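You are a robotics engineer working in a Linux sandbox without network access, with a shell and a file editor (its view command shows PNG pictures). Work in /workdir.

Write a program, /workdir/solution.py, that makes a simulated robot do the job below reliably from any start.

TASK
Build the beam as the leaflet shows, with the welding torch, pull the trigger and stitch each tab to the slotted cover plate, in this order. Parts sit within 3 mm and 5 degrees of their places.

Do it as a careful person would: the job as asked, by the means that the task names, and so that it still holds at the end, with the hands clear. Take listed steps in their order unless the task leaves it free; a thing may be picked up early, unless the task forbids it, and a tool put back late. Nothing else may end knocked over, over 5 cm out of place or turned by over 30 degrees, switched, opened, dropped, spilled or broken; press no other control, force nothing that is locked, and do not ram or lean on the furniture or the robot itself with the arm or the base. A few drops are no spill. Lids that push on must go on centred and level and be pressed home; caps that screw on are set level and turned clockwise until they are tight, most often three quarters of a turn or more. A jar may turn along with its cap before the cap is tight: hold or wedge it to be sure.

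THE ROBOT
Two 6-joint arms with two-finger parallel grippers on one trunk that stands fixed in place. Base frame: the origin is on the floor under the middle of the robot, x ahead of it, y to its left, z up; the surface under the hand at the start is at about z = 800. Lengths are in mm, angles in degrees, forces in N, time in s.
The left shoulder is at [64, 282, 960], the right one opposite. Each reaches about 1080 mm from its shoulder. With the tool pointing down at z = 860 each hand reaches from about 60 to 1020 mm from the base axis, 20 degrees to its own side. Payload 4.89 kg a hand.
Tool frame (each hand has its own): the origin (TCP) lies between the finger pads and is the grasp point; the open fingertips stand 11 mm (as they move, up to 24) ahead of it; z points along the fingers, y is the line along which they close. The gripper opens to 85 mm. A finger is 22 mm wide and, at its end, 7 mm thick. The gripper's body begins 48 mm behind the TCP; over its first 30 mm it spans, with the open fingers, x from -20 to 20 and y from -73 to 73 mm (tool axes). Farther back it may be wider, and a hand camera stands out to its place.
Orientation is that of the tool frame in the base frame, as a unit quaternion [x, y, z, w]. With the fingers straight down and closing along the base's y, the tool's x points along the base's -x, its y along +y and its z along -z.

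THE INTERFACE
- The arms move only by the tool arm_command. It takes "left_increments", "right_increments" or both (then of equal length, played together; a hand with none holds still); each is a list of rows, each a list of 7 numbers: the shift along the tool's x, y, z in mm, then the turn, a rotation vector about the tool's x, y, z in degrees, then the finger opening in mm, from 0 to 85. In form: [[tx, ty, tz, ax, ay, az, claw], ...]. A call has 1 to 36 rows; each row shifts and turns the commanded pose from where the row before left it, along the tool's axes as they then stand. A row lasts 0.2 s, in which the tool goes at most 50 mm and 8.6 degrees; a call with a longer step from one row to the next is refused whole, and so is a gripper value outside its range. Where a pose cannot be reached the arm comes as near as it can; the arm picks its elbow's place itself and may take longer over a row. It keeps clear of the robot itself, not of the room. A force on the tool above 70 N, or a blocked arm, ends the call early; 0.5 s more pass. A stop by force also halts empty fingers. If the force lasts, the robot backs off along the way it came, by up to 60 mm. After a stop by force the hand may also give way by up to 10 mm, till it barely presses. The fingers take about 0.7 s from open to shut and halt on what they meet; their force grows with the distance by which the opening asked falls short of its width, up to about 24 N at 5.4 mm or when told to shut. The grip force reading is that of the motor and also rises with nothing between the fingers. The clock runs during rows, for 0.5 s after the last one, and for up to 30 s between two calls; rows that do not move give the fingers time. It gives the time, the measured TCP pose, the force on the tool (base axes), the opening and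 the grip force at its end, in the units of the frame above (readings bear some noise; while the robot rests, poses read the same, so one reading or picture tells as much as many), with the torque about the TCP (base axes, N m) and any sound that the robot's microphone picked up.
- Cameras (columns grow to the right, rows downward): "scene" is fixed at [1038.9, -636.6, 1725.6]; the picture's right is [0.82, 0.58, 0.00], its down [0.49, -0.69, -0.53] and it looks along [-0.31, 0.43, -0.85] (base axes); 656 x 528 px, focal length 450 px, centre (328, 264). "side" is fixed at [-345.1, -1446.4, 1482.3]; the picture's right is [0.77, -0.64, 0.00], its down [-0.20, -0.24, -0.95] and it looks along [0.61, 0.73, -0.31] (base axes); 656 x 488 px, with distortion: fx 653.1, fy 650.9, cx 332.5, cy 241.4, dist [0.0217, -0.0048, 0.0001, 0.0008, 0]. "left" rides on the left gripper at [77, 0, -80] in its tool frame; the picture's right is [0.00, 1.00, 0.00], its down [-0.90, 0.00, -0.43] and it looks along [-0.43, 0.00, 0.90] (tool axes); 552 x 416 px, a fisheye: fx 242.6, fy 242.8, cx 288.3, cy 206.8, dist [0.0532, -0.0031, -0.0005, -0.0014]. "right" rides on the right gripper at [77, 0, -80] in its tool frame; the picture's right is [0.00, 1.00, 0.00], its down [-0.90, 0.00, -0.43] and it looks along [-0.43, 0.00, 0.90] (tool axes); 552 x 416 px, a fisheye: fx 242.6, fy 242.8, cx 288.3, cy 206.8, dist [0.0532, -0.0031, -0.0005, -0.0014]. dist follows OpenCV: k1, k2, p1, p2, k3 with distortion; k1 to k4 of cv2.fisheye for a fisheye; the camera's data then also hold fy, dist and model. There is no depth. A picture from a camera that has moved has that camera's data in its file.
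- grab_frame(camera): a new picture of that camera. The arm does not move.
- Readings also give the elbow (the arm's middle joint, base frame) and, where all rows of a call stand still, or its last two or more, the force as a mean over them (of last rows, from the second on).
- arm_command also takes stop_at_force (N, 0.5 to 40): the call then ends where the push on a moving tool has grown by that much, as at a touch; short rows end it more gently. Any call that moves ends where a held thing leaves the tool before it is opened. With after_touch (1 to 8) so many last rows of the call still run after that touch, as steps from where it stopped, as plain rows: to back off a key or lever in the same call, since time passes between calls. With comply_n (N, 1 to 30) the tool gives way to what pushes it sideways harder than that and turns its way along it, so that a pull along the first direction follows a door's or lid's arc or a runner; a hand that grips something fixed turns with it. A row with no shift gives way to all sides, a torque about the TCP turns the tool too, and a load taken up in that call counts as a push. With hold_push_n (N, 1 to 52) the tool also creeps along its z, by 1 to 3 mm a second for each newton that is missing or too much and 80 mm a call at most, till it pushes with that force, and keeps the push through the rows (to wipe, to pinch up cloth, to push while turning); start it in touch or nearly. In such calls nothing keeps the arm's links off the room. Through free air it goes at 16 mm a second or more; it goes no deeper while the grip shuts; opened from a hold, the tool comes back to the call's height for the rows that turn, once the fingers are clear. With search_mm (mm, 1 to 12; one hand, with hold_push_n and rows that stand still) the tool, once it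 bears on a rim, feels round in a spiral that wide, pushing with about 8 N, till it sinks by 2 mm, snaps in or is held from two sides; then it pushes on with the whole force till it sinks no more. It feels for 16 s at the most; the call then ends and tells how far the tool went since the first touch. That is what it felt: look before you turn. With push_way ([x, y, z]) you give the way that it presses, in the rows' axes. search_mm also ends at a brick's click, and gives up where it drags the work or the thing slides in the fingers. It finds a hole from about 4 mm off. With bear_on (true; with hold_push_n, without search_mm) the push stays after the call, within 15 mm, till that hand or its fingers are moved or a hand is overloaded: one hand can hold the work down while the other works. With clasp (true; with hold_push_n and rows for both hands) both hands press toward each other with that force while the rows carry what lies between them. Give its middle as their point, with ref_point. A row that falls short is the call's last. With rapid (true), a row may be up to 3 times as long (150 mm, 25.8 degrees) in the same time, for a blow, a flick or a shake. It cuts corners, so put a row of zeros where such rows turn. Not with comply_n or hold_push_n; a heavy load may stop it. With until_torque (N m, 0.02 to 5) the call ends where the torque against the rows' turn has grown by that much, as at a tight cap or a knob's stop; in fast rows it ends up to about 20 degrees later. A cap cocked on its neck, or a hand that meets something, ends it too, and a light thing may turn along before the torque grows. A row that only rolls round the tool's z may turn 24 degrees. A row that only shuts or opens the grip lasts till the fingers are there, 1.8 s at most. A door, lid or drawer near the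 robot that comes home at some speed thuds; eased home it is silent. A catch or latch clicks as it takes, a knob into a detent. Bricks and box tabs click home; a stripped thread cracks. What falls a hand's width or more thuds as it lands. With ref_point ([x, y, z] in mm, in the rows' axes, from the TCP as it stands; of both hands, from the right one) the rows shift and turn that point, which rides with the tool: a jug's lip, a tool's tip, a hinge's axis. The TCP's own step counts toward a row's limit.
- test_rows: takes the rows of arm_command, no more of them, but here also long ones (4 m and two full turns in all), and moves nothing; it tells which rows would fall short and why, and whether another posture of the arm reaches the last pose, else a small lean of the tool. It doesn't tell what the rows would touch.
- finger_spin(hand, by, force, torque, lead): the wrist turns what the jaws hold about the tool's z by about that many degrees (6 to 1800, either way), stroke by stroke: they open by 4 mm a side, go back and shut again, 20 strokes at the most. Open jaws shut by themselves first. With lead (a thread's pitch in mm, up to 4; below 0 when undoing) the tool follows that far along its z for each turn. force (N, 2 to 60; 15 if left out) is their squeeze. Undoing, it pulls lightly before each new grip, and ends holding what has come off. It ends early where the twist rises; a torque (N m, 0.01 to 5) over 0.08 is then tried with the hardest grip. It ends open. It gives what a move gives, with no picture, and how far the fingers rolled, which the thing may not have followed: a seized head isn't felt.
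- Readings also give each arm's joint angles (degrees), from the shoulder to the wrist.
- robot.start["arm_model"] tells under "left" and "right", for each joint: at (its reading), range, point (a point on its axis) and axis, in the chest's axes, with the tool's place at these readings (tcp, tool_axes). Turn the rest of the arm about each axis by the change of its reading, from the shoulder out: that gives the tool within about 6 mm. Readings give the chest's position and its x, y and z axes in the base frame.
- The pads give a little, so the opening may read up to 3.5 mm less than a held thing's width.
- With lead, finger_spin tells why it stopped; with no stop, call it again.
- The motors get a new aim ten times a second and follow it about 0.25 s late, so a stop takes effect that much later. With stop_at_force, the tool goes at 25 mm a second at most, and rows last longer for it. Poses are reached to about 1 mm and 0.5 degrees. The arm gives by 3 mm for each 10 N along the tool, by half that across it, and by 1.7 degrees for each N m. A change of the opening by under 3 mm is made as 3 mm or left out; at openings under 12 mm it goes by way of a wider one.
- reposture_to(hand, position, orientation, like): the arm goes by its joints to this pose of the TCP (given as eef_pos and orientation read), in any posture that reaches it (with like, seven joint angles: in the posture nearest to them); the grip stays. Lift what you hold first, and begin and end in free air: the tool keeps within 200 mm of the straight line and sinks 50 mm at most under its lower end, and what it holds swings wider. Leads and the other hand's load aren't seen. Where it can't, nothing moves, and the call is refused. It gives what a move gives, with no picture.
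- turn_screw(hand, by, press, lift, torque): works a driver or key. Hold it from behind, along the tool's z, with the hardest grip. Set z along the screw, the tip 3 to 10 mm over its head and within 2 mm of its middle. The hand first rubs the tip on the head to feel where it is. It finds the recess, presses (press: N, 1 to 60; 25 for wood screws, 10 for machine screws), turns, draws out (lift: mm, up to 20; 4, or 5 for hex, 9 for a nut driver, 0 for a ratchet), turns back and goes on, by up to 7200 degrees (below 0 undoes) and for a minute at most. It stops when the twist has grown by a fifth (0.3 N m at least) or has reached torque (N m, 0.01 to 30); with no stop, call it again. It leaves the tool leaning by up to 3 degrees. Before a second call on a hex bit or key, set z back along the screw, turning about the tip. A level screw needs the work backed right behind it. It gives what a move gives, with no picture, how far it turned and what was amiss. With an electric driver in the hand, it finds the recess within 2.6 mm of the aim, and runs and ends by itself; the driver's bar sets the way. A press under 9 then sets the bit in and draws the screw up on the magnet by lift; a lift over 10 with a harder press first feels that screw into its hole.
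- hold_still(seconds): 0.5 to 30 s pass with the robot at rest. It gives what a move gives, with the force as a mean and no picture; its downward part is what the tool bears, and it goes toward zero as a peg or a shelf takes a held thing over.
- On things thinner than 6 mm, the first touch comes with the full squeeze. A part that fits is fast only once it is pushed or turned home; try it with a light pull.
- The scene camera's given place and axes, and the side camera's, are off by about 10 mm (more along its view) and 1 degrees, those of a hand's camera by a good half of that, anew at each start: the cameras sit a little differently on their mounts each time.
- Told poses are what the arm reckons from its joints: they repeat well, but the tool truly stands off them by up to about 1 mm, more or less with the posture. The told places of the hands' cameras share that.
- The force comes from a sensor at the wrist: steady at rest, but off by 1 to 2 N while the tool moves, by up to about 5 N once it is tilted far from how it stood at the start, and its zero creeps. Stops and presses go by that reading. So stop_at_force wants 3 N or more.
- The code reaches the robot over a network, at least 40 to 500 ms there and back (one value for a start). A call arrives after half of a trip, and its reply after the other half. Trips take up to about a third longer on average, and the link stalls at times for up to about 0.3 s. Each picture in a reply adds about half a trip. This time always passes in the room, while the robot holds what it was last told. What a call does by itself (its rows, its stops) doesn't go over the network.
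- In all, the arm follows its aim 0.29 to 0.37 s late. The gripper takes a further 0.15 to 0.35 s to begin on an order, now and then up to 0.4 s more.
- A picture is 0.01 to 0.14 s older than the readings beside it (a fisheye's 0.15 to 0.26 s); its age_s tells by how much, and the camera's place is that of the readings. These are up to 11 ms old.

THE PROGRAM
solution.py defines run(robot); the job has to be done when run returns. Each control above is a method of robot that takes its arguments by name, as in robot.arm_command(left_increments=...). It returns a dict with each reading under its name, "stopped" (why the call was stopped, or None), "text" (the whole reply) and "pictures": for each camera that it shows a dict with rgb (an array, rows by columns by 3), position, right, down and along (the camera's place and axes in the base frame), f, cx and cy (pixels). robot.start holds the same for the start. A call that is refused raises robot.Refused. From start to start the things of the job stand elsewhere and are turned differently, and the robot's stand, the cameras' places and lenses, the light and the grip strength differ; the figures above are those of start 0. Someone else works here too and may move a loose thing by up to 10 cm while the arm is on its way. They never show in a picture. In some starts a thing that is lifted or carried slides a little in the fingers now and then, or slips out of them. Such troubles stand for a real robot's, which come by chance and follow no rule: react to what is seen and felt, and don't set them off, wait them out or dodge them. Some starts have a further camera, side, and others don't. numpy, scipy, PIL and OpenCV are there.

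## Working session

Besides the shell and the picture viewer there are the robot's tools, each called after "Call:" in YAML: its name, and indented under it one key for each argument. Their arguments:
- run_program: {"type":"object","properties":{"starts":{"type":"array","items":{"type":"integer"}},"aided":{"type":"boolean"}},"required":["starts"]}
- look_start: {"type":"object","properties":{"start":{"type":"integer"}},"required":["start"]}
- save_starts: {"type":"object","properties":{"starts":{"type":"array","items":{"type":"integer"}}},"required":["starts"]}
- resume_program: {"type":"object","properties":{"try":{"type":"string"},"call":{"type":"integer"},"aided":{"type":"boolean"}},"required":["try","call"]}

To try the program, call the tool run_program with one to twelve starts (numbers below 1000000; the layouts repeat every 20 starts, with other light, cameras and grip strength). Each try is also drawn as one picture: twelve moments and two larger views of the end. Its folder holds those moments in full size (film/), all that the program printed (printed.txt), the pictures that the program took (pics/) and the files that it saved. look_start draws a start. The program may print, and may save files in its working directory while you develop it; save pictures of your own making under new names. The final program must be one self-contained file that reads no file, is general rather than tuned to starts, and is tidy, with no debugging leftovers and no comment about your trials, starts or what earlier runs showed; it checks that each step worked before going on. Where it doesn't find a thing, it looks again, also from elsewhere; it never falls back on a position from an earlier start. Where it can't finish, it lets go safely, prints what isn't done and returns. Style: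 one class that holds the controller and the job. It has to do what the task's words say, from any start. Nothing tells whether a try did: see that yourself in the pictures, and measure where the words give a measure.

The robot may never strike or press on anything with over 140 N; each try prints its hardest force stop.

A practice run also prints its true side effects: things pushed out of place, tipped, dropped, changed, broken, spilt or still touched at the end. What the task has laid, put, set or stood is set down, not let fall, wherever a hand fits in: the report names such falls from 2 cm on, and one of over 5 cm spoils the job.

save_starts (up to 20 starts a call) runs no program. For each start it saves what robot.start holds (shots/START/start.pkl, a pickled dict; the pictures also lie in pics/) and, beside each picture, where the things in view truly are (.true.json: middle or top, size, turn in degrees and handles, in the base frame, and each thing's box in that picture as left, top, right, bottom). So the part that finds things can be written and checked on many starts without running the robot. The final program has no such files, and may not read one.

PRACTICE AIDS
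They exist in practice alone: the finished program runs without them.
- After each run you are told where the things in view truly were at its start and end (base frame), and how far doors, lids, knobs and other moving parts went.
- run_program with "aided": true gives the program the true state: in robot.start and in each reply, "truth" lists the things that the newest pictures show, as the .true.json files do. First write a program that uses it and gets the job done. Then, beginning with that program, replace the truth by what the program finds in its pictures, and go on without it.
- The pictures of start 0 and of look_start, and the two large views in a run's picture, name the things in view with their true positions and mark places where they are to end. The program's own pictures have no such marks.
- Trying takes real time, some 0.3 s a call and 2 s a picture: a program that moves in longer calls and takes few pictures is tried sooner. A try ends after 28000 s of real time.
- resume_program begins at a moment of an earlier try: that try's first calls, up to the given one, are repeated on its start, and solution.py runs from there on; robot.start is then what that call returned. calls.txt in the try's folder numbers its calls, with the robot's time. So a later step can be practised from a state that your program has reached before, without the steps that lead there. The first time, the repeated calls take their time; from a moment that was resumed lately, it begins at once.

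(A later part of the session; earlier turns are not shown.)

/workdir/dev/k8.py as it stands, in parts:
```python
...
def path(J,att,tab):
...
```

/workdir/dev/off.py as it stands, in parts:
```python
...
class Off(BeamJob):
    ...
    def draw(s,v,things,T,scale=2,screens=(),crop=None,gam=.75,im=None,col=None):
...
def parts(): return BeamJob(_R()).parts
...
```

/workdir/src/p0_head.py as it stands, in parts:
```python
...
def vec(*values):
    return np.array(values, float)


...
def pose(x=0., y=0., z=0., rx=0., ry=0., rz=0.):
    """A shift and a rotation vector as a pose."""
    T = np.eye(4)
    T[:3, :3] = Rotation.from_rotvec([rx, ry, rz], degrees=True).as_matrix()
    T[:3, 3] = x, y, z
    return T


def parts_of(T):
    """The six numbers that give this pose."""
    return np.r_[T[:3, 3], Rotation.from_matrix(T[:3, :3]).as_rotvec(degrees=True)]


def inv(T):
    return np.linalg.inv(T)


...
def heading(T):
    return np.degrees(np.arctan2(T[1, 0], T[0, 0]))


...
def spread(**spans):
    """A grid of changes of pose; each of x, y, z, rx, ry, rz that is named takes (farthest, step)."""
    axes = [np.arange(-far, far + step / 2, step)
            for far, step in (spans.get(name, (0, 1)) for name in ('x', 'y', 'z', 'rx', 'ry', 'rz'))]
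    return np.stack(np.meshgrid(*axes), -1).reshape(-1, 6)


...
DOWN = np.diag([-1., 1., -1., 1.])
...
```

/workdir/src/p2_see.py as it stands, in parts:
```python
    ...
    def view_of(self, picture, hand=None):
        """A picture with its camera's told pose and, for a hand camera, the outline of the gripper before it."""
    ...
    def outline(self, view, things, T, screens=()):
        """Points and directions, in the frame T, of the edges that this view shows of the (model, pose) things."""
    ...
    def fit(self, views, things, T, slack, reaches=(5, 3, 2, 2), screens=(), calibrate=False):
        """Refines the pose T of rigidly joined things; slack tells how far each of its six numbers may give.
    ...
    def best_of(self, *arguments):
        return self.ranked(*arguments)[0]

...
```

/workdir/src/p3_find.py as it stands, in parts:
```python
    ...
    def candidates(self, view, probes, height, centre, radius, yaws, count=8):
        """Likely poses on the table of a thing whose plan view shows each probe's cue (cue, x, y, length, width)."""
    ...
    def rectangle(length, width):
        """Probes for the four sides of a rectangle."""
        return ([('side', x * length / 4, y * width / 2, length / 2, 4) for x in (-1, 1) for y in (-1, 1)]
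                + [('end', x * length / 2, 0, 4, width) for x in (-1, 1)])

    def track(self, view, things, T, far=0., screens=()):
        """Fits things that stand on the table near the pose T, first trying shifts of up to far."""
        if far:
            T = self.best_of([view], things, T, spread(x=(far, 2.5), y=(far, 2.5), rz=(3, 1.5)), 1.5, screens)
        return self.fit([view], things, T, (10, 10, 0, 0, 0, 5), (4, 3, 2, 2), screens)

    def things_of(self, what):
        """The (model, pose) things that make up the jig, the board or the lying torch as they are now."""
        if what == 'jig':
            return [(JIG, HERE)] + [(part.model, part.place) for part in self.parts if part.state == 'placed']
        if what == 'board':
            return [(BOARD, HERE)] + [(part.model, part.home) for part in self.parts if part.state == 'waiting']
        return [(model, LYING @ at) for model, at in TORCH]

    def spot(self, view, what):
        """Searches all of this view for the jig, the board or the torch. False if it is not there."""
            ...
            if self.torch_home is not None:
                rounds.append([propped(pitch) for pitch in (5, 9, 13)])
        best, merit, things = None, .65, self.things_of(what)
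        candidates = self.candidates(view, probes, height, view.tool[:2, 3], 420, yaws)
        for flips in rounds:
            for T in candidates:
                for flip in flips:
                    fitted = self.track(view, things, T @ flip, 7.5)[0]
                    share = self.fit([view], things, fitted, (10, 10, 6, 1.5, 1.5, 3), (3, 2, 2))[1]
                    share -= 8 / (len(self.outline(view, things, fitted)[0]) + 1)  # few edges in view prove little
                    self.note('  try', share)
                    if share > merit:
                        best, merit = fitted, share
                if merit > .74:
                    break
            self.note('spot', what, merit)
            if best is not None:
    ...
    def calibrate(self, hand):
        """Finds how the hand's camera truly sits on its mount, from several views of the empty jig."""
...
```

```bash
cd /workdir && nproc && cat > dev/rp.py <<'E'
# offline replay from a run's saved pictures (final builds)
import os,json
exec(open('/workdir/dev/off.py').read())
CAM=np.eye(4); CAM[:3,:3]=np.array([[0,1,0],[-.9033,0,-.429],[-.429,0,.9033]]).T; CAM[:3,3]=77,0,-80
def files(d):
    return [f for f in sorted(glob.glob(d+'/pics/*.png'),key=lambda f:int(os.path.basename(f).split('_')[0])) if not os.path.basename(f).startswith('000')]
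class Rp(Off):
    def __init__(s,d):
        Off.__init__(s); s.fs=files(d); s.k=0; s.jig=s.board=s.torch=s.torch_home=None; s.parts=parts(); s.note=lambda *a:None
        s.axis={'left':vec(64,282),'right':vec(64,-282)}
        s.tools={h:pose(400,400*sg,1060)@DOWN for h,sg in (('left',1),('right',-1))}; s.w=85
    def measured(s,h): return s.tools[h]
    def width(s,h): return s.w
    def load(s,k):
        f=s.fs[k]; hand='left' if 'left' in os.path.basename(f) else 'right'
        p=json.load(open(f[:-3]+'json')); p['rgb']=np.asarray(Image.open(f).convert('RGB'))
        T=np.eye(4); T[:3]=np.array([p[k] for k in ('right','down','along','position')]).T
        u,_,v=np.linalg.svd(T[:3,:3]); T[:3,:3]=u@v
        s.tools={h:pose(400,400*sg,1060)@DOWN for h,sg in (('left',1),('right',-1))}
        s.tools[hand]=T@inv(CAM)
        return s.view_of(p,hand)
    def look_from(s,hand,goal,opening=None):
        s.k+=1; v=s.load(s.k-1); assert v.hand==hand; return v
    def rise(s,*a,**k): pass
def torch_views(j):
    """indices of right views from high above after the building"""
    out=[]
    for k,f in enumerate(j.fs):
        if k>14 and 'right' in os.path.basename(f):
            p=json.load(open(f[:-3]+'json'))
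            if abs(p['position'][2]-1180)<6 and abs(p['right'][1]-1)<.002: out.append(k)
    return out
E
cat > dev/rp1.py <<'E'
exec(open('/workdir/dev/rp.py').read())
d=sys.argv[1]
j=Rp(d); j.calibrate('right'); print(parts_of(j.mount['right']))
ims=[]
for k in torch_views(j):
    v=j.load(k); things=j.things_of('torch')
    probes = [('dark', -20, 0, 60, 24), ('dark', 45, 0, 60, 24), ('red', 44, 23, 32, 5), ('blue', 87, 0, 8, 24)]
    c=j.candidates(v,probes,20,v.tool[:2,3],420,np.arange(0,360,4))
    print(k,v.tool[:3,3])
    rows=[]
    for T in c:
        F=j.track(v,things,T,7.5)[0]
        G,sh=j.fit([v],things,F,(10,10,6,1.5,1.5,3),(3,2,2)); n=len(j.outline(v,things,F)[0])
        rows.append((sh-8/(n+1),F,G)); print('   ',T[:2,3],round(heading(T)),'->',F[:2,3],round(heading(F),1),'share %.2f n %d merit %.2f'%(sh,n,sh-8/(n+1)))
    ims.append(j.draw(v,things,rows[0][2],scale=3,crop=(130,120,520,300)))
Image.fromarray(np.vstack(ims[:4])).save('/workdir/pics/a.png')
E
python dev/rp1.py runs/092_start111
```

```text
2Traceback (most recent call last):
  File "/workdir/dev/rp1.py", line 3, in <module>
    j=Rp(d); j.calibrate('right'); print(parts_of(j.mount['right']))
             ~~~~~~~~~~~^^^^^^^^^
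  File "<string>", line 651, in calibrate
  File "<string>", line 631, in find
Trouble: the jig was not found
```

View /workdir/pics/a.png

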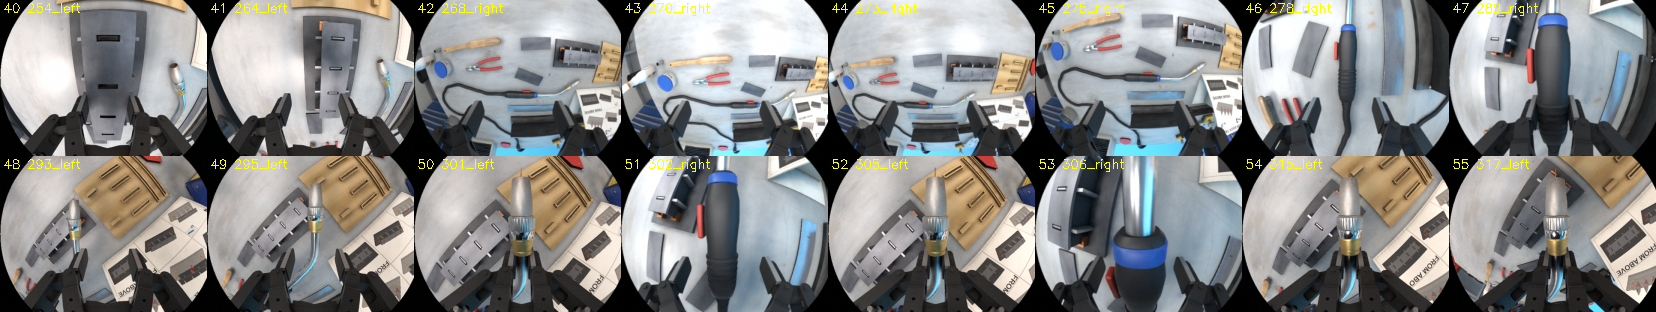

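```bash
cd /workdir && cat > dev/tmp.py <<'E'
exec(open('/workdir/dev/rp.py').read())
j=Rp('runs/092_start111'); print([os.path.basename(f) for f in j.fs[:16]])
for k in range(3):
    v=j.load(k); print(v.tool, v.told, v.rgb.shape, v.focal, v.centre, v.fisheye)
    Image.open(j.fs[0]).save('/workdir/pics/a.png')
E
python dev/tmp.py
```

```text
['003_right.png', '006_right.png', '008_right.png', '011_right.png', '013_right.png', '015_right.png', '018_right.png', '023_left.png', '025_left.png', '028_left.png', '030_left.png', '032_left.png', '035_left.png', '039_left.png', '042_left.png', '056_left.png']
[[  -1.      0.      0.    650.41]
 [   0.      1.     -0.    -98.9 ]
 [  -0.     -0.     -1.   1100.4 ]
 [   0.      0.      0.      1.  ]] [[   0.      0.9     0.43  573.32]
 [   1.     -0.     -0.    -98.6 ]
 [  -0.      0.43   -0.9  1180.26]
 [   0.      0.      0.      1.  ]] (416, 552, 3) [242.6 242.8] [288.3 206.8] True
[[ -1.     0.     0.   619.8 ]
 [  0.     1.    -0.   -90.27]
 [ -0.    -0.    -1.   922.  ]
 [  0.     0.     0.     1.  ]] [[   0.      0.9     0.43  542.72]
 [   1.     -0.     -0.    -90.  ]
 [  -0.      0.43   -0.9  1001.86]
 [   0.      0.      0.      1.  ]] (416, 552, 3) [242.6 242.8] [288.3 206.8] True
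[[ -0.     1.     0.   633.53]
 [  1.     0.     0.   -55.58]
 [  0.     0.    -1.   903.69]
 [  0.     0.     0.     1.  ]] [[  1.     0.     0.   633.4 ]
 [  0.    -0.9   -0.43  21.08]
 [  0.     0.43  -0.9  983.96]
 [  0.     0.     0.     1.  ]] (416, 552, 3) [242.6 242.8] [288.3 206.8] True
```

```bash
cd /workdir && cat > dev/tmp.py <<'E'
exec(open('/workdir/dev/rp.py').read())
j=Rp('runs/092_start111'); j.note=print
v=j.load(0); print(j.spot(v,'jig'))
probes, yaws = j.rectangle(240, 120), np.arange(0, 180, 4)
probes += [('dark', x, 0, 100, 100) for x in (-55, 55)] + [('red', x, 0, 25, 60) for x in (-97, 97)]
c=j.candidates(v,probes,10,v.tool[:2,3],420,yaws); th=j.things_of('jig')
for T in c:
    F=j.track(v,th,T,7.5)[0]; G,sh=j.fit([v],th,F,(10,10,6,1.5,1.5,3),(3,2,2)); print(T[:2,3],heading(T),sh,len(j.outline(v,th,F)[0]))
Image.fromarray(j.draw(v,th,j.track(v,th,c[0],7.5)[0])).save('/workdir/pics/a.png')
E
python dev/tmp.py; file runs/092_start111/pics/003_right.png; ls -la runs/092_start111/pics/003_right.png
```

```text
  try 0.5459402828706128
  try 0.33957686283878846
  try 0.3149847094801223
  try 0.3164397994912783
  try 0.315668202764977
  try 0.2828008014341453
  try 0.4493219253826902
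  try 0.47492474905857607
spot jig 0.65
False
[635.5  -95.88] 88.0 0.5652173913043478 414
[663.07 318.34] 144.0 0.3579676674364896 434
[653.85 304.52] 132.0 0.3333333333333333 435
[648.36 332.12] 144.0 0.3348729792147806 433
[655.14 304.96] 148.0 0.33410138248847926 433
[668.44 280.03] 128.0 0.30114942528735633 435
[636.38 -70.9 ] 88.0 0.46859903381642515 414
[667.91 188.6 ] 0.0 0.4949748743718593 398
-rw-r--r-- 1 agent agent 324383 Jan  1  1970 runs/092_start111/pics/003_right.pngbash: file: command not found
```

View /workdir/pics/a.png

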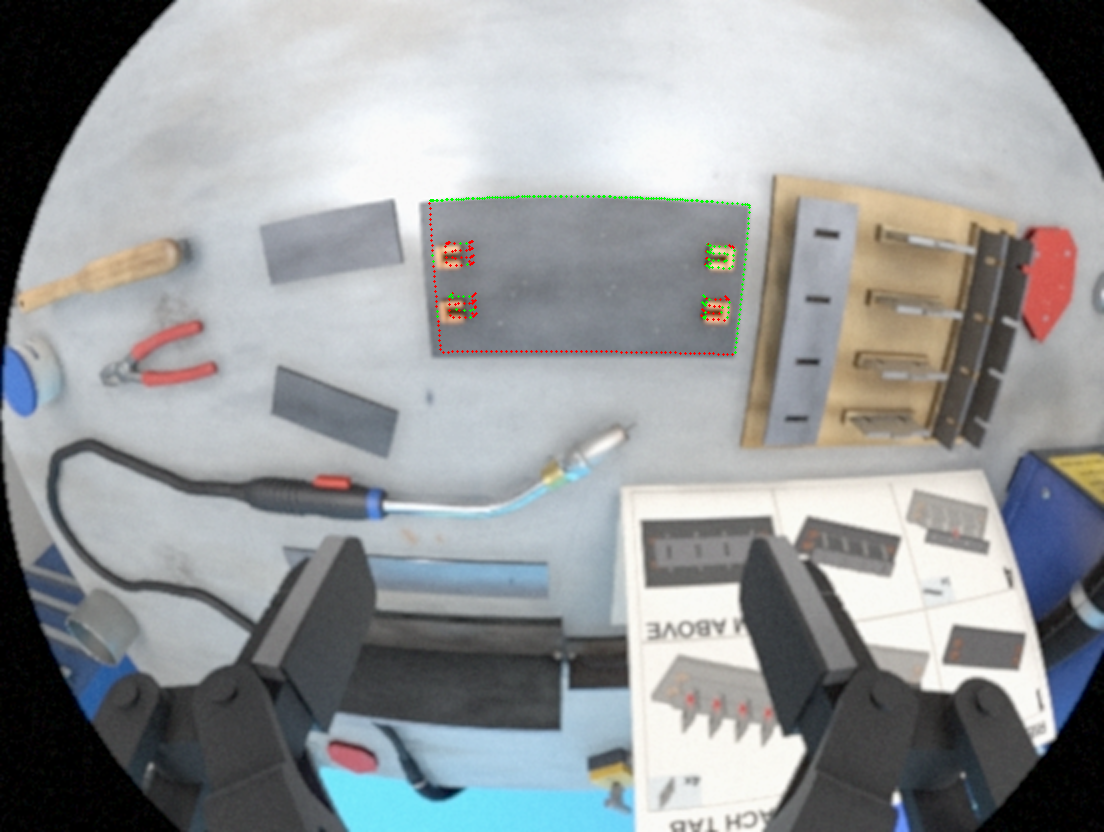

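```bash
cd /workdir && cat runs/092_start111/pics/000_right.json; echo; cat runs/092_start105/pics/003_right.json; echo; ls runs | awk -F_ '{print $1}' | sort | uniq -c | tail -30 | tr '\n' ' '; grep -n "note(" src/p3_find.py; grep -h "spot jig" runs/*/log.txt | sort | uniq -c | sort -k5 | head -5; for d in runs/*/; do [ -f $d/log.txt ] && grep -m1 "spot jig" $d/log.txt | sed "s|^|$d |"; done | sort -k5 -n | head -30
```

```text
{"position": [500.6, -240.5, 1147.9], "right": [0.0026, 1.0, -0.0009], "down": [0.9023, -0.002, 0.4312], "along": [0.4312, -0.002, -0.9023], "f": 242.6, "cx": 288.3, "cy": 206.8, "fy": 242.8, "dist": [0.0532, -0.0031, -0.0005, -0.0014], "model": "fisheye", "age_s": 0.209}
{"position": [572.4, -100.1, 1180.6], "right": [0.0013, 1.0, -0.0006], "down": [0.9029, -0.0009, 0.4299], "along": [0.4299, -0.0011, -0.9029], "f": 242.6, "cx": 288.3, "cy": 206.8, "fy": 242.8, "dist": [0.0532, -0.0031, -0.0005, -0.0014], "model": "fisheye", "age_s": 0.163}
      1 063       8 064       4 065       1 066       4 067       4 068       8 069       1 070       8 071      10 072       2 073      12 074       6 075       1 076       1 077       1 078       1 079       1 080       1 081       1 082       3 083      12 084       1 085       1 086       1 087       1 088       1 089       1 090      10 091      12 092 81:                    self.note('  try', share)
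86:            self.note('spot', what, merit)
107:            self.note('refresh', what, parts_of(inv(getattr(self, what)) @ T)[[0, 1, 5]], share)
      1 4s spot jig 0.59
      1 4s spot jig 0.61
      1 3s spot jig 0.65
      1 1055s spot jig 0.66
      1 1254s spot jig 0.66
runs/065_start44/ 4s spot jig 0.59
runs/058_start9/ 4s spot jig 0.61
runs/065_start41/ 3s spot jig 0.65
runs/069_start49/ 4s spot jig 0.66
runs/087_start99/ 440s spot jig 0.66
runs/064_start33/ 4s spot jig 0.68
runs/064_start31/ 4s spot jig 0.7
runs/065_start42/ 4s spot jig 0.77
runs/058_start12/ 3s spot jig 0.78
runs/067_start44/ 4s spot jig 0.82
runs/068_start44/ 4s spot jig 0.83
runs/058_start10/ 4s spot jig 0.84
runs/064_start35/ 4s spot jig 0.84
runs/064_start38/ 4s spot jig 0.84
runs/069_start45/ 5s spot jig 0.84
runs/074_start75/ 4s spot jig 0.84
runs/091_start75/ 4s spot jig 0.84
runs/064_start36/ 4s spot jig 0.85
runs/069_start52/ 4s spot jig 0.85
runs/074_start71/ 4s spot jig 0.87
runs/069_start51/ 4s spot jig 0.88
runs/074_start74/ 4s spot jig 0.88
runs/074_start72/ 4s spot jig 0.89
runs/091_start72/ 4s spot jig 0.89
runs/091_start74/ 4s spot jig 0.89
runs/075_start92/ 3s spot jig 0.9
runs/091_start54/ 5s spot jig 0.9
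runs/069_start47/ 4s spot jig 0.91
runs/071_start54/ 5s spot jig 0.91
runs/071_start56/ 4s spot jig 0.91
```

```bash
cd /workdir && cat > dev/rp2.py <<'E'
exec(open('/workdir/dev/rp.py').read())
def dirs():
    seen={}
    for d in sorted(glob.glob('/workdir/runs/*')):
        fs=files(d)
        if len(fs)>14 and all('right' in os.path.basename(f) for f in fs[:7]) and os.path.basename(fs[0]).startswith('003') and int(os.path.basename(d)[:3])>=58:
            p=json.load(open(fs[0][:-3]+'json'))
            if abs(p['position'][2]-1180)<6: seen[int(d.split('start')[-1])]=d
    return [seen[k] for k in sorted(seen)]
if __name__=='__main__' and 'rp2' in sys.argv[0]:
  part=int(sys.argv[1])
  for d in dirs()[part::2]:
    j=Rp(d); v=j.load(0)
    probes, yaws = j.rectangle(240, 120), np.arange(0, 180, 4)
    probes += [('dark', x, 0, 100, 100) for x in (-55, 55)] + [('red', x, 0, 25, 60) for x in (-97, 97)]
    c=j.candidates(v,probes,10,v.tool[:2,3],420,yaws); th=j.things_of('jig'); R=[]
    for T in c:
        F=j.track(v,th,T,7.5)[0]; pen=8/(len(j.outline(v,th,F)[0])+1)
        a=j.fit([v],th,F,(10,10,6,1.5,1.5,3),(3,2,2))[1]-pen
        G,b=j.fit([v],th,F,(10,10,6,1.5,1.5,3),(6,4,3,2,2)); b-=pen
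        H=j.best_of([v],th,F,spread(x=(6,2),y=(6,2),z=(15,3),rz=(1.5,1.5)),1.2)
        H,e=j.fit([v],th,H,(10,10,6,1.5,1.5,3),(3,2,2)); e-=pen
        R.append((F,a,b,e,H))
    best=max(R,key=lambda r:r[3])
    true=[r for r in R if np.linalg.norm((r[4]-best[4])[:2,3])<12]; false=[r for r in R if not any(r is t for t in true)]
    print(os.path.basename(d),best[4][:3,3],'true',*['%.2f'%max(r[i] for r in true) for i in (1,2,3)],'false',*['%.2f'%max([r[i] for r in false] or [0]) for i in (1,2,3)],flush=True)
E
(OMP_NUM_THREADS=1 python dev/rp2.py 0 > /tmp/j0.txt & OMP_NUM_THREADS=1 python dev/rp2.py 1 > /tmp/j1.txt; wait); cat /tmp/j0.txt /tmp/j1.txt | wc -l; cat /tmp/j0.txt /tmp/j1.txt | sed 's/\[.*\]//' | sort -k3 -n | head -22; echo; for c in 4 5; do cat /tmp/j0.txt /tmp/j1.txt | sed 's/\[.*\]//' | sort -k$c -n | head -4; echo; done; for c in 7 8 9; do cat /tmp/j0.txt /tmp/j1.txt | sed 's/\[.*\]//' | sort -k$c -nr | head -3; echo; done
```

```text
86
092_start111  true 0.55 0.84 0.84 false 0.47 0.54 0.55
072_start62  true 0.56 0.56 0.55 false 0.34 0.44 0.41
069_start49  true 0.58 0.89 0.89 false 0.64 0.63 0.60
084_start87  true 0.60 0.92 0.93 false 0.41 0.44 0.40
069_start45  true 0.67 0.93 0.93 false 0.50 0.50 0.52
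058_start12  true 0.75 0.85 0.83 false 0.47 0.47 0.48
068_start44  true 0.81 0.93 0.93 false 0.45 0.47 0.57
072_start65  true 0.81 0.81 0.81 false 0.34 0.34 0.34
091_start75  true 0.82 0.82 0.82 false 0.37 0.39 0.40
069_start52  true 0.84 0.94 0.94 false 0.53 0.48 0.49
092_start109  true 0.84 0.83 0.83 false 0.55 0.54 0.52
074_start71  true 0.85 0.85 0.85 false 0.52 0.52 0.52
084_start91  true 0.85 0.85 0.85 false 0.44 0.43 0.41
064_start35  true 0.86 0.86 0.86 false 0.51 0.56 0.47
069_start51  true 0.86 0.86 0.86 false 0.44 0.45 0.44
072_start67  true 0.87 0.87 0.87 false 0.66 0.70 0.68
084_start89  true 0.87 0.87 0.86 false 0.58 0.64 0.62
091_start74  true 0.87 0.87 0.87 false 0.68 0.68 0.69
092_start107  true 0.87 0.87 0.86 false 0.49 0.49 0.50
058_start9  true 0.88 0.87 0.87 false 0.50 0.57 0.62
069_start47  true 0.88 0.88 0.89 false 0.40 0.39 0.39
072_start69  true 0.88 0.88 0.88 false 0.39 0.39 0.36

072_start62  true 0.56 0.56 0.55 false 0.34 0.44 0.41
072_start65  true 0.81 0.81 0.81 false 0.34 0.34 0.34
091_start75  true 0.82 0.82 0.82 false 0.37 0.39 0.40
092_start109  true 0.84 0.83 0.83 false 0.55 0.54 0.52

072_start62  true 0.56 0.56 0.55 false 0.34 0.44 0.41
072_start65  true 0.81 0.81 0.81 false 0.34 0.34 0.34
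091_start75  true 0.82 0.82 0.82 false 0.37 0.39 0.40
058_start12  true 0.75 0.85 0.83 false 0.47 0.47 0.48

091_start74  true 0.87 0.87 0.87 false 0.68 0.68 0.69
072_start67  true 0.87 0.87 0.87 false 0.66 0.70 0.68
092_start105  true 0.92 0.92 0.92 false 0.64 0.64 0.58

072_start67  true 0.87 0.87 0.87 false 0.66 0.70 0.68
091_start74  true 0.87 0.87 0.87 false 0.68 0.68 0.69
092_start105  true 0.92 0.92 0.92 false 0.64 0.64 0.58

091_start74  true 0.87 0.87 0.87 false 0.68 0.68 0.69
072_start67  true 0.87 0.87 0.87 false 0.66 0.70 0.68
064_start33  true 0.94 0.93 0.94 false 0.58 0.62 0.63
```

```bash
cd /workdir && sed -i 's/share = self.fit(\[view\], things, fitted, (10, 10, 6, 1.5, 1.5, 3), (3, 2, 2))\[1\]/share = self.fit([view], things, fitted, (10, 10, 6, 1.5, 1.5, 3), (6, 4, 3, 2, 2))[1]/' src/p3_find.py && diff -r src src_bak_092; ls runs/072_start62/pics/*.png | head -16 | xargs -n1 basename | tr '\n' ' '; python dev/rp1.py runs/092_start111; cp pics/a.png pics/b.png; sed -i 's/092_start111/072_start62/' dev/tmp.py; python dev/tmp.py | tail -8
```

```text
diff -r src/p3_find.py src_bak_092/p3_find.py
79c79
<                     share = self.fit([view], things, fitted, (10, 10, 6, 1.5, 1.5, 3), (6, 4, 3, 2, 2))[1]
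---
>                     share = self.fit([view], things, fitted, (10, 10, 6, 1.5, 1.5, 3), (3, 2, 2))[1]
000_left.png 000_right.png 000_scene.png 000_side.png 003_right.png 006_right.png 008_right.png 011_right.png 013_right.png 016_right.png 018_right.png 024_left.png 026_left.png 029_left.png 031_left.png 034_left.png [ 3.49 -4.57 12.45 -0.24  0.87  0.04]
42 [ 650.45 -348.9  1100.75]
    [ 827.5  -362.48] 84 -> [ 831.06 -363.7 ] 85.1 share 0.63 n 213 merit 0.59
    [ 840.45 -361.09] 100 -> [ 848.01 -355.76] 103.4 share 0.31 n 213 merit 0.28
    [ 816.15 -359.22] 68 -> [ 815.89 -361.59] 70.9 share 0.38 n 199 merit 0.34
    [ 851.63 -356.47] 116 -> [ 852.39 -364.61] 117.8 share 0.32 n 212 merit 0.28
    [ 977.92 -112.23] -132 -> [ 974.17 -125.45] -130.4 share 0.48 n 142 merit 0.42
    [ 802.39 -353.4 ] 52 -> [ 807.32 -353.56] 55.2 share 0.44 n 117 merit 0.38
    [ 985.81 -129.97] -144 -> [ 985.08 -120.16] -140.6 share 0.50 n 106 merit 0.43
    [1173.52 -242.8 ] -40 -> [1173.26 -232.16] -42.5 share 0.32 n 119 merit 0.26
43 [ 580.35 -439.31 1100.55]
    [ 827.26 -362.19] 84 -> [ 823.76 -366.32] 86.9 share 0.56 n 215 merit 0.53
    [ 838.57 -363.31] 100 -> [ 839.22 -358.8 ] 96.4 share 0.40 n 207 merit 0.36
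    [ 815.07 -358.88] 68 -> [ 812.18 -350.39] 67.2 share 0.36 n 155 merit 0.31
    [ 901.13 -210.07] -132 -> [ 900.94 -199.82] -134.8 share 0.04 n 96 merit -0.04
    [ 851.74 -357.01] 116 -> [ 846.72 -351.65] 120.0 share 0.39 n 211 merit 0.35
    [ 913.69 -221.84] -144 -> [ 914.07 -213.9 ] -147.6 share 0.31 n 103 merit 0.23
    [ 784.2  -934.68] -16 -> [ 781.24 -923.28] -10.9 share 0.29 n 117 merit 0.22
    [ 873.67 -193.81] -112 -> [ 876.14 -199.43] -112.6 share 0.50 n 116 merit 0.43
44 [ 579.88 -259.18 1100.98]
    [ 825.38 -362.92] 84 -> [ 832.09 -358.85] 85.9 share 0.67 n 192 merit 0.63
    [ 838.95 -360.74] 100 -> [ 839.6  -352.44] 95.9 share 0.38 n 213 merit 0.34
    [ 814.43 -359.35] 68 -> [ 816.4  -363.53] 71.5 share 0.37 n 162 merit 0.32
    [ 849.5  -355.76] 116 -> [ 845.67 -367.74] 119.5 share 0.40 n 209 merit 0.36
    [ 801.57 -353.08] 52 -> [ 800.  -364.4] 53.8 share 0.46 n 193 merit 0.42
    [1019.52 -359.38] -164 -> [1036.33 -364.39] -161.0 share 0.24 n 153 merit 0.19
    [ 605.26 -126.38] -104 -> [ 599.27 -128.55] -100.4 share 0.38 n 224 merit 0.34
    [1097.65 -155.69] 64 -> [1099.31 -152.52] 68.2 share 0.21 n 50 merit 0.06
45 [ 740.42 -349.29 1100.22]
    [ 832.52 -362.51] 88 -> [ 833.99 -363.35] 89.3 share 0.76 n 212 merit 0.73
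    [ 817.99 -361.35] 72 -> [ 824.18 -368.5 ] 73.5 share 0.32 n 211 merit 0.28
    [ 843.49 -359.66] 104 -> [ 844.45 -358.13] 101.6 share 0.27 n 211 merit 0.23
    [ 806.26 -354.5 ] 56 -> [ 806.04 -359.49] 57.9 share 0.22 n 213 merit 0.18
    [1032.92 -159.29] 180 -> [1041.68 -150.61] 178.9 share 0.13 n 105 merit 0.06
    [ 856.11 -354.67] 120 -> [ 859.42 -360.89] 122.6 share 0.31 n 215 merit 0.27
    [1124.05 -260.12] -20 -> [1132.62 -267.98] -26.0 share 0.15 n 198 merit 0.11
    [1027.65 -144.69] -164 -> [1034.77 -147.9 ] -160.5 share 0.23 n 159 merit 0.18
77 [ 800.3  -361.93 1099.69]
    [ 830.28 -362.98] 88 -> [ 831.27 -362.78] 88.5 share 0.87 n 226 merit 0.83
    [ 840.92 -359.54] 104 -> [ 843.14 -358.37] 100.9 share 0.26 n 220 merit 0.23
    [ 816.88 -359.44] 72 -> [ 812.74 -359.78] 69.8 share 0.34 n 225 merit 0.31
    [1223.31 -667.16] 16 -> [1241.9  -666.93] 16.2 share 0.40 n 91 merit 0.32
    [1226.92  -92.13] -24 -> [1217.02  -95.93] -27.0 share 0.00 n 0 merit -8.00
    [1248.7  -102.13] -20 -> [1239.08 -106.61] -23.0 share 0.00 n 0 merit -8.00
    [1282.07  -48.33] -100 -> [1290.29  -45.62] -96.6 share 0.55 n 95 merit 0.46
    [1253.01 -698.96] 96 -> [1248.66 -694.46] 99.4 share 0.32 n 92 merit 0.23
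[596.58 296.16] 140.0 0.2896551724137931 435
[606.8  284.52] 136.0 0.27634660421545665 427
[598.11 251.63] 0.0 0.34057971014492755 414
[587.7  264.74] 136.0 0.2620689655172414 435
[599.62 245.95] 132.0 0.27586206896551724 435
[596.71 275.98] 164.0 0.36341463414634145 410
[602.9  292.31] 156.0 0.3282051282051282 389
[827.55  25.53] 88.0 0.5802139037433155 373
```

View /workdir/pics/b.png

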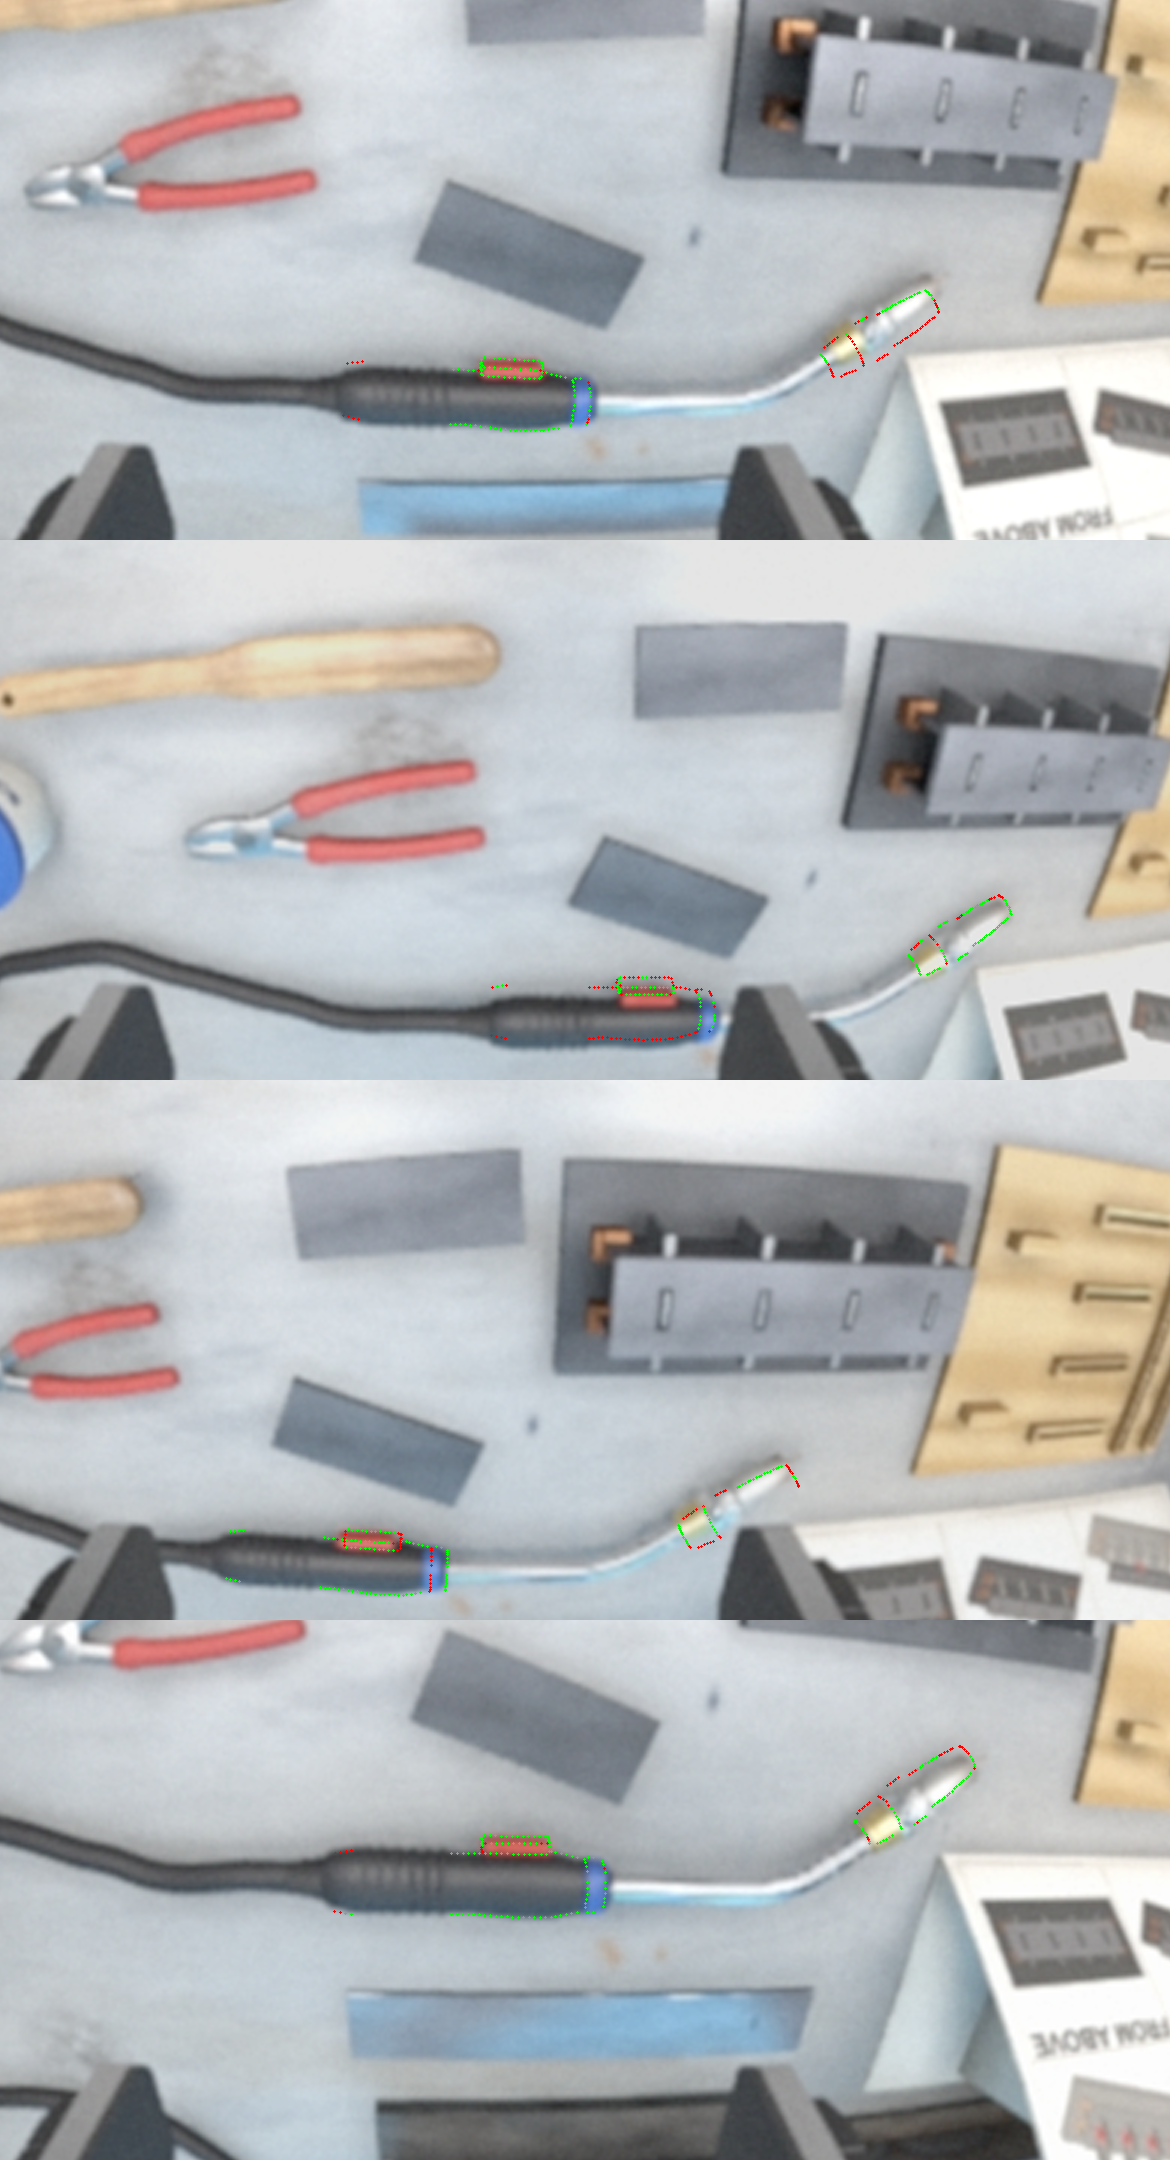

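View /workdir/pics/a.png

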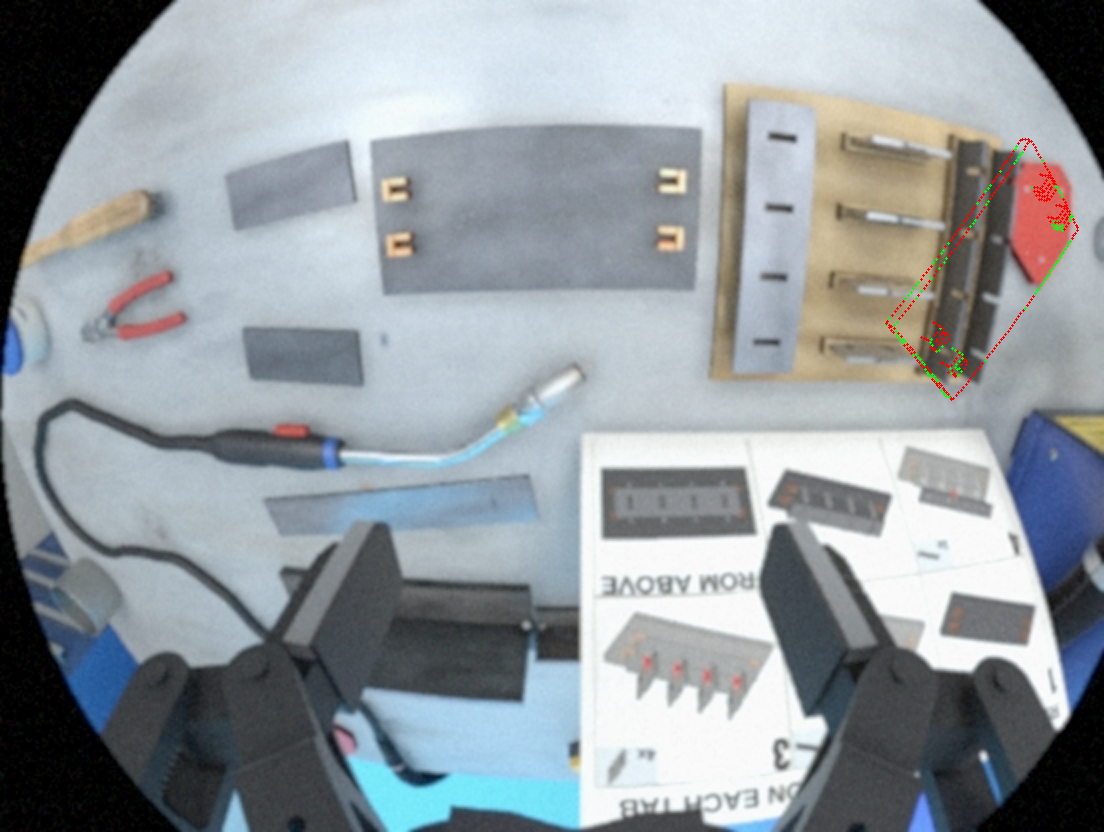

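```bash
cd /workdir && diff <(sed -n '/def candidates/,/def refresh/p' final_072.py) <(sed -n '/def candidates/,/def refresh/p' final_092.py); cat > dev/rp3.py <<'E'
# collect (view, mount, true pose) sets for jig, board and torch finds
exec(open('/workdir/dev/rp2.py').read().split('if __name__')[0])
part=int(sys.argv[1]); out=[]
def high(j,k):
    p=json.load(open(j.fs[k][:-3]+'json')); return abs(p['position'][2]-1180)<6 and abs(p['right'][1]-1)<.002
def wide(j,v,what):
    keep={}
    oc=j.candidates
    j.candidates=lambda *a,**k: oc(*a,count=30)
    ot=j.track
    def tr(view,things,T,far=0.,screens=()):
        if far: T=j.best_of([view],things,T,spread(x=(10,2.5),y=(10,2.5),rz=(7.5,1.5)),1.5)
        return ot(view,things,T,0,screens)
    j.track=tr
    ok=j.spot(v,what); del j.candidates,j.track
    return getattr(j,what) if ok else None
for d in dirs()[part::2]:
    try:
        j=Rp(d); hs=[k for k in range(len(j.fs)) if high(j,k)]
        names=[os.path.basename(f) for f in j.fs]
        j.jig=wide(j,j.load(0),'jig'); first=j.jig
        out.append((d,0,'jig',dict(j.mount),first))
        j.k=1; j.calibrate('right'); j.calibrate('left'); k=j.k
        assert k in hs
        out.append((d,k,'board',dict(j.mount),wide(j,j.load(k),'board')))
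        tv=[k for k in hs if k>14 and 'right' in names[k]]
        for k in tv: out.append((d,k,'torch',dict(j.mount),wide(j,j.load(k),'torch')))
        print(d,[(o[1],o[4] is not None) for o in out if o[0]==d],flush=True)
    except Exception as e: print(d,'ERR',repr(e),flush=True)
pickle.dump(out,open(f'/workdir/dev/finds{part}.pkl','wb'))
E
(OMP_NUM_THREADS=1 python dev/rp3.py 0 > /tmp/j0.txt & OMP_NUM_THREADS=1 python dev/rp3.py 1 > /tmp/j1.txt; wait); cat /tmp/j0.txt /tmp/j1.txt | wc -l;  cat /tmp/j0.txt /tmp/j1.txt | grep -E "ERR|False"
```

```text
56c56
<         flips, height = [HERE], 10
---
>         rounds, height = [[HERE]], 10
61c61
<             probes, yaws, flips = self.rectangle(230, 260), np.arange(-90, 90, 4), [HERE, pose(rz=180)]
---
>             probes, yaws, rounds = self.rectangle(230, 260), np.arange(-90, 90, 4), [[HERE, pose(rz=180)]]
68,79c68,85
<         best, merit, things = None, .66, self.things_of(what)
<         for T in self.candidates(view, probes, height, view.tool[:2, 3], 420, yaws):
<             for flip in flips:
<                 fitted = self.track(view, things, T @ flip, 7.5)[0]
<                 share = self.fit([view], things, fitted, (10, 10, 6, 1.5, 1.5, 3), (3, 2, 2))[1]
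<                 if share > merit:
<                     best, merit = fitted, share
<             if merit > .76:
<                 break
<         if best is not None:
<             setattr(self, what, best @ pose(rz=180) if what == 'jig' and best[1, 0] < 0 else best)
<         return best is not None
---
>             if self.torch_home is not None:
>                 rounds.append([propped(pitch) for pitch in (5, 9, 13)])
>         best, merit, things = None, .65, self.things_of(what)
>         candidates = self.candidates(view, probes, height, view.tool[:2, 3], 420, yaws)
>         for flips in rounds:
>             for T in candidates:
>                 for flip in flips:
>                     fitted = self.track(view, things, T @ flip, 7.5)[0]
>                     share = self.fit([view], things, fitted, (10, 10, 6, 1.5, 1.5, 3), (3, 2, 2))[1]
>                     share -= 8 / (len(self.outline(view, things, fitted)[0]) + 1)  # few edges in view prove little
>                     if share > merit:
>                         best, merit = fitted, share
>                 if merit > .74:
>                     break
>             if best is not None:
>                 setattr(self, what, best @ pose(rz=180) if what == 'jig' and best[1, 0] < 0 else best)
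>                 return True
>         return False
Still running in the background as job /tmp/bash_jobs.1000/cc7345fbf079 (pid 17683).
```

```bash
cd /workdir && tail -5 /tmp/bash_jobs.1000/cc7345fbf079/stdout; cat > dev/rp4.py <<'E'
exec(open('/workdir/dev/rp.py').read())
S=[o for p in (0,1) for o in pickle.load(open(f'/workdir/dev/finds{p}.pkl','rb'))]
what=sys.argv[1]; rows=[]
class Stop(Exception): pass
for d,k,w,mount,T in S:
    if w!=what or T is None: continue
    j=Rp(d); j.mount=mount; v=j.load(k); oc=j.candidates; got=[]
    def c(*a,**kw): got.extend(oc(*a,count=40)); raise Stop
    j.candidates=c
    try: j.spot(v,what)
    except Stop: pass
    r=None
    for i,C in enumerate(got):
        e=parts_of(inv(T)@C)
        if what!='torch': e[5]=(e[5]+90)%180-90
        if np.linalg.norm(e[:2])<20 and abs(e[5])<10: r=(i,e[[0,1,5]]); break
    rows.append((os.path.basename(d),k,r))
print(what,len(rows),'ranks',np.bincount([r[2][0] for r in rows if r[2]]),'none',[r[:2] for r in rows if not r[2]])
print([(r[0],r[1],r[2][0]) for r in rows if r[2] and r[2][0]>2])
E_=np.array([r[2][1] for r in rows if r[2]]); print('min',E_.min(0),'max',E_.max(0),'mean',E_.mean(0),'sd',E_.std(0))
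E
export OMP_NUM_THREADS=1; (python dev/rp4.py jig > /tmp/a1; python dev/rp4.py board >/tmp/a2) & python dev/rp4.py torch > /tmp/a3; wait; cat /tmp/a1 /tmp/a2 /tmp/a3
```

```text
86
/workdir/runs/058_start25 [(0, True), (13, True), (42, False), (70, True)]
/workdir/runs/069_start45 [(0, True), (13, True), (52, False), (80, True)]
/workdir/runs/069_start49 ERR AssertionError()
/workdir/runs/092_start105 [(0, True), (13, True), (42, False), (74, True)]
Still running in the background as job /tmp/bash_jobs.1000/f79dbf2db6bb (pid 17910).
```

```bash
cat /tmp/a1 /tmp/a2 /tmp/a3; ps aux | grep rp4 | head
```

```text
jig 86 ranks [61 20  3  0  0  0  1  0  0  1] none []
[('072_start62', 0, 9), ('092_start102', 0, 6)]
min [-10.31  -1.61  -2.03] max [4.88 3.84 2.11] mean [ 0.75  0.94 -0.15] sd [2.3  1.04 1.71]
board 85 ranks [79  4  2] none []
[]
min [ -2.33 -13.99  -1.99] max [1.71 4.21 2.17] mean [-0.11 -2.66  1.4 ] sd [0.92 4.96 1.22]
agent    18198  0.0  0.0   4320  2644 ?        S    03:19   0:00 grep rp4
```

```bash
for i in $(seq 56); do [ -s /tmp/a3 ] && break; sleep 10; done; cat /tmp/a3
```

```text
torch 159 ranks [156   2   0   0   0   0   0   0   0   0   0   0   0   0   0   1] none []
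[('075_start92', 43, 15)]
min [-4.53 -3.82 -7.08] max [6.5  9.26 9.06] mean [ 0.71  3.08 -1.6 ] sd [1.   2.27 2.  ]
```

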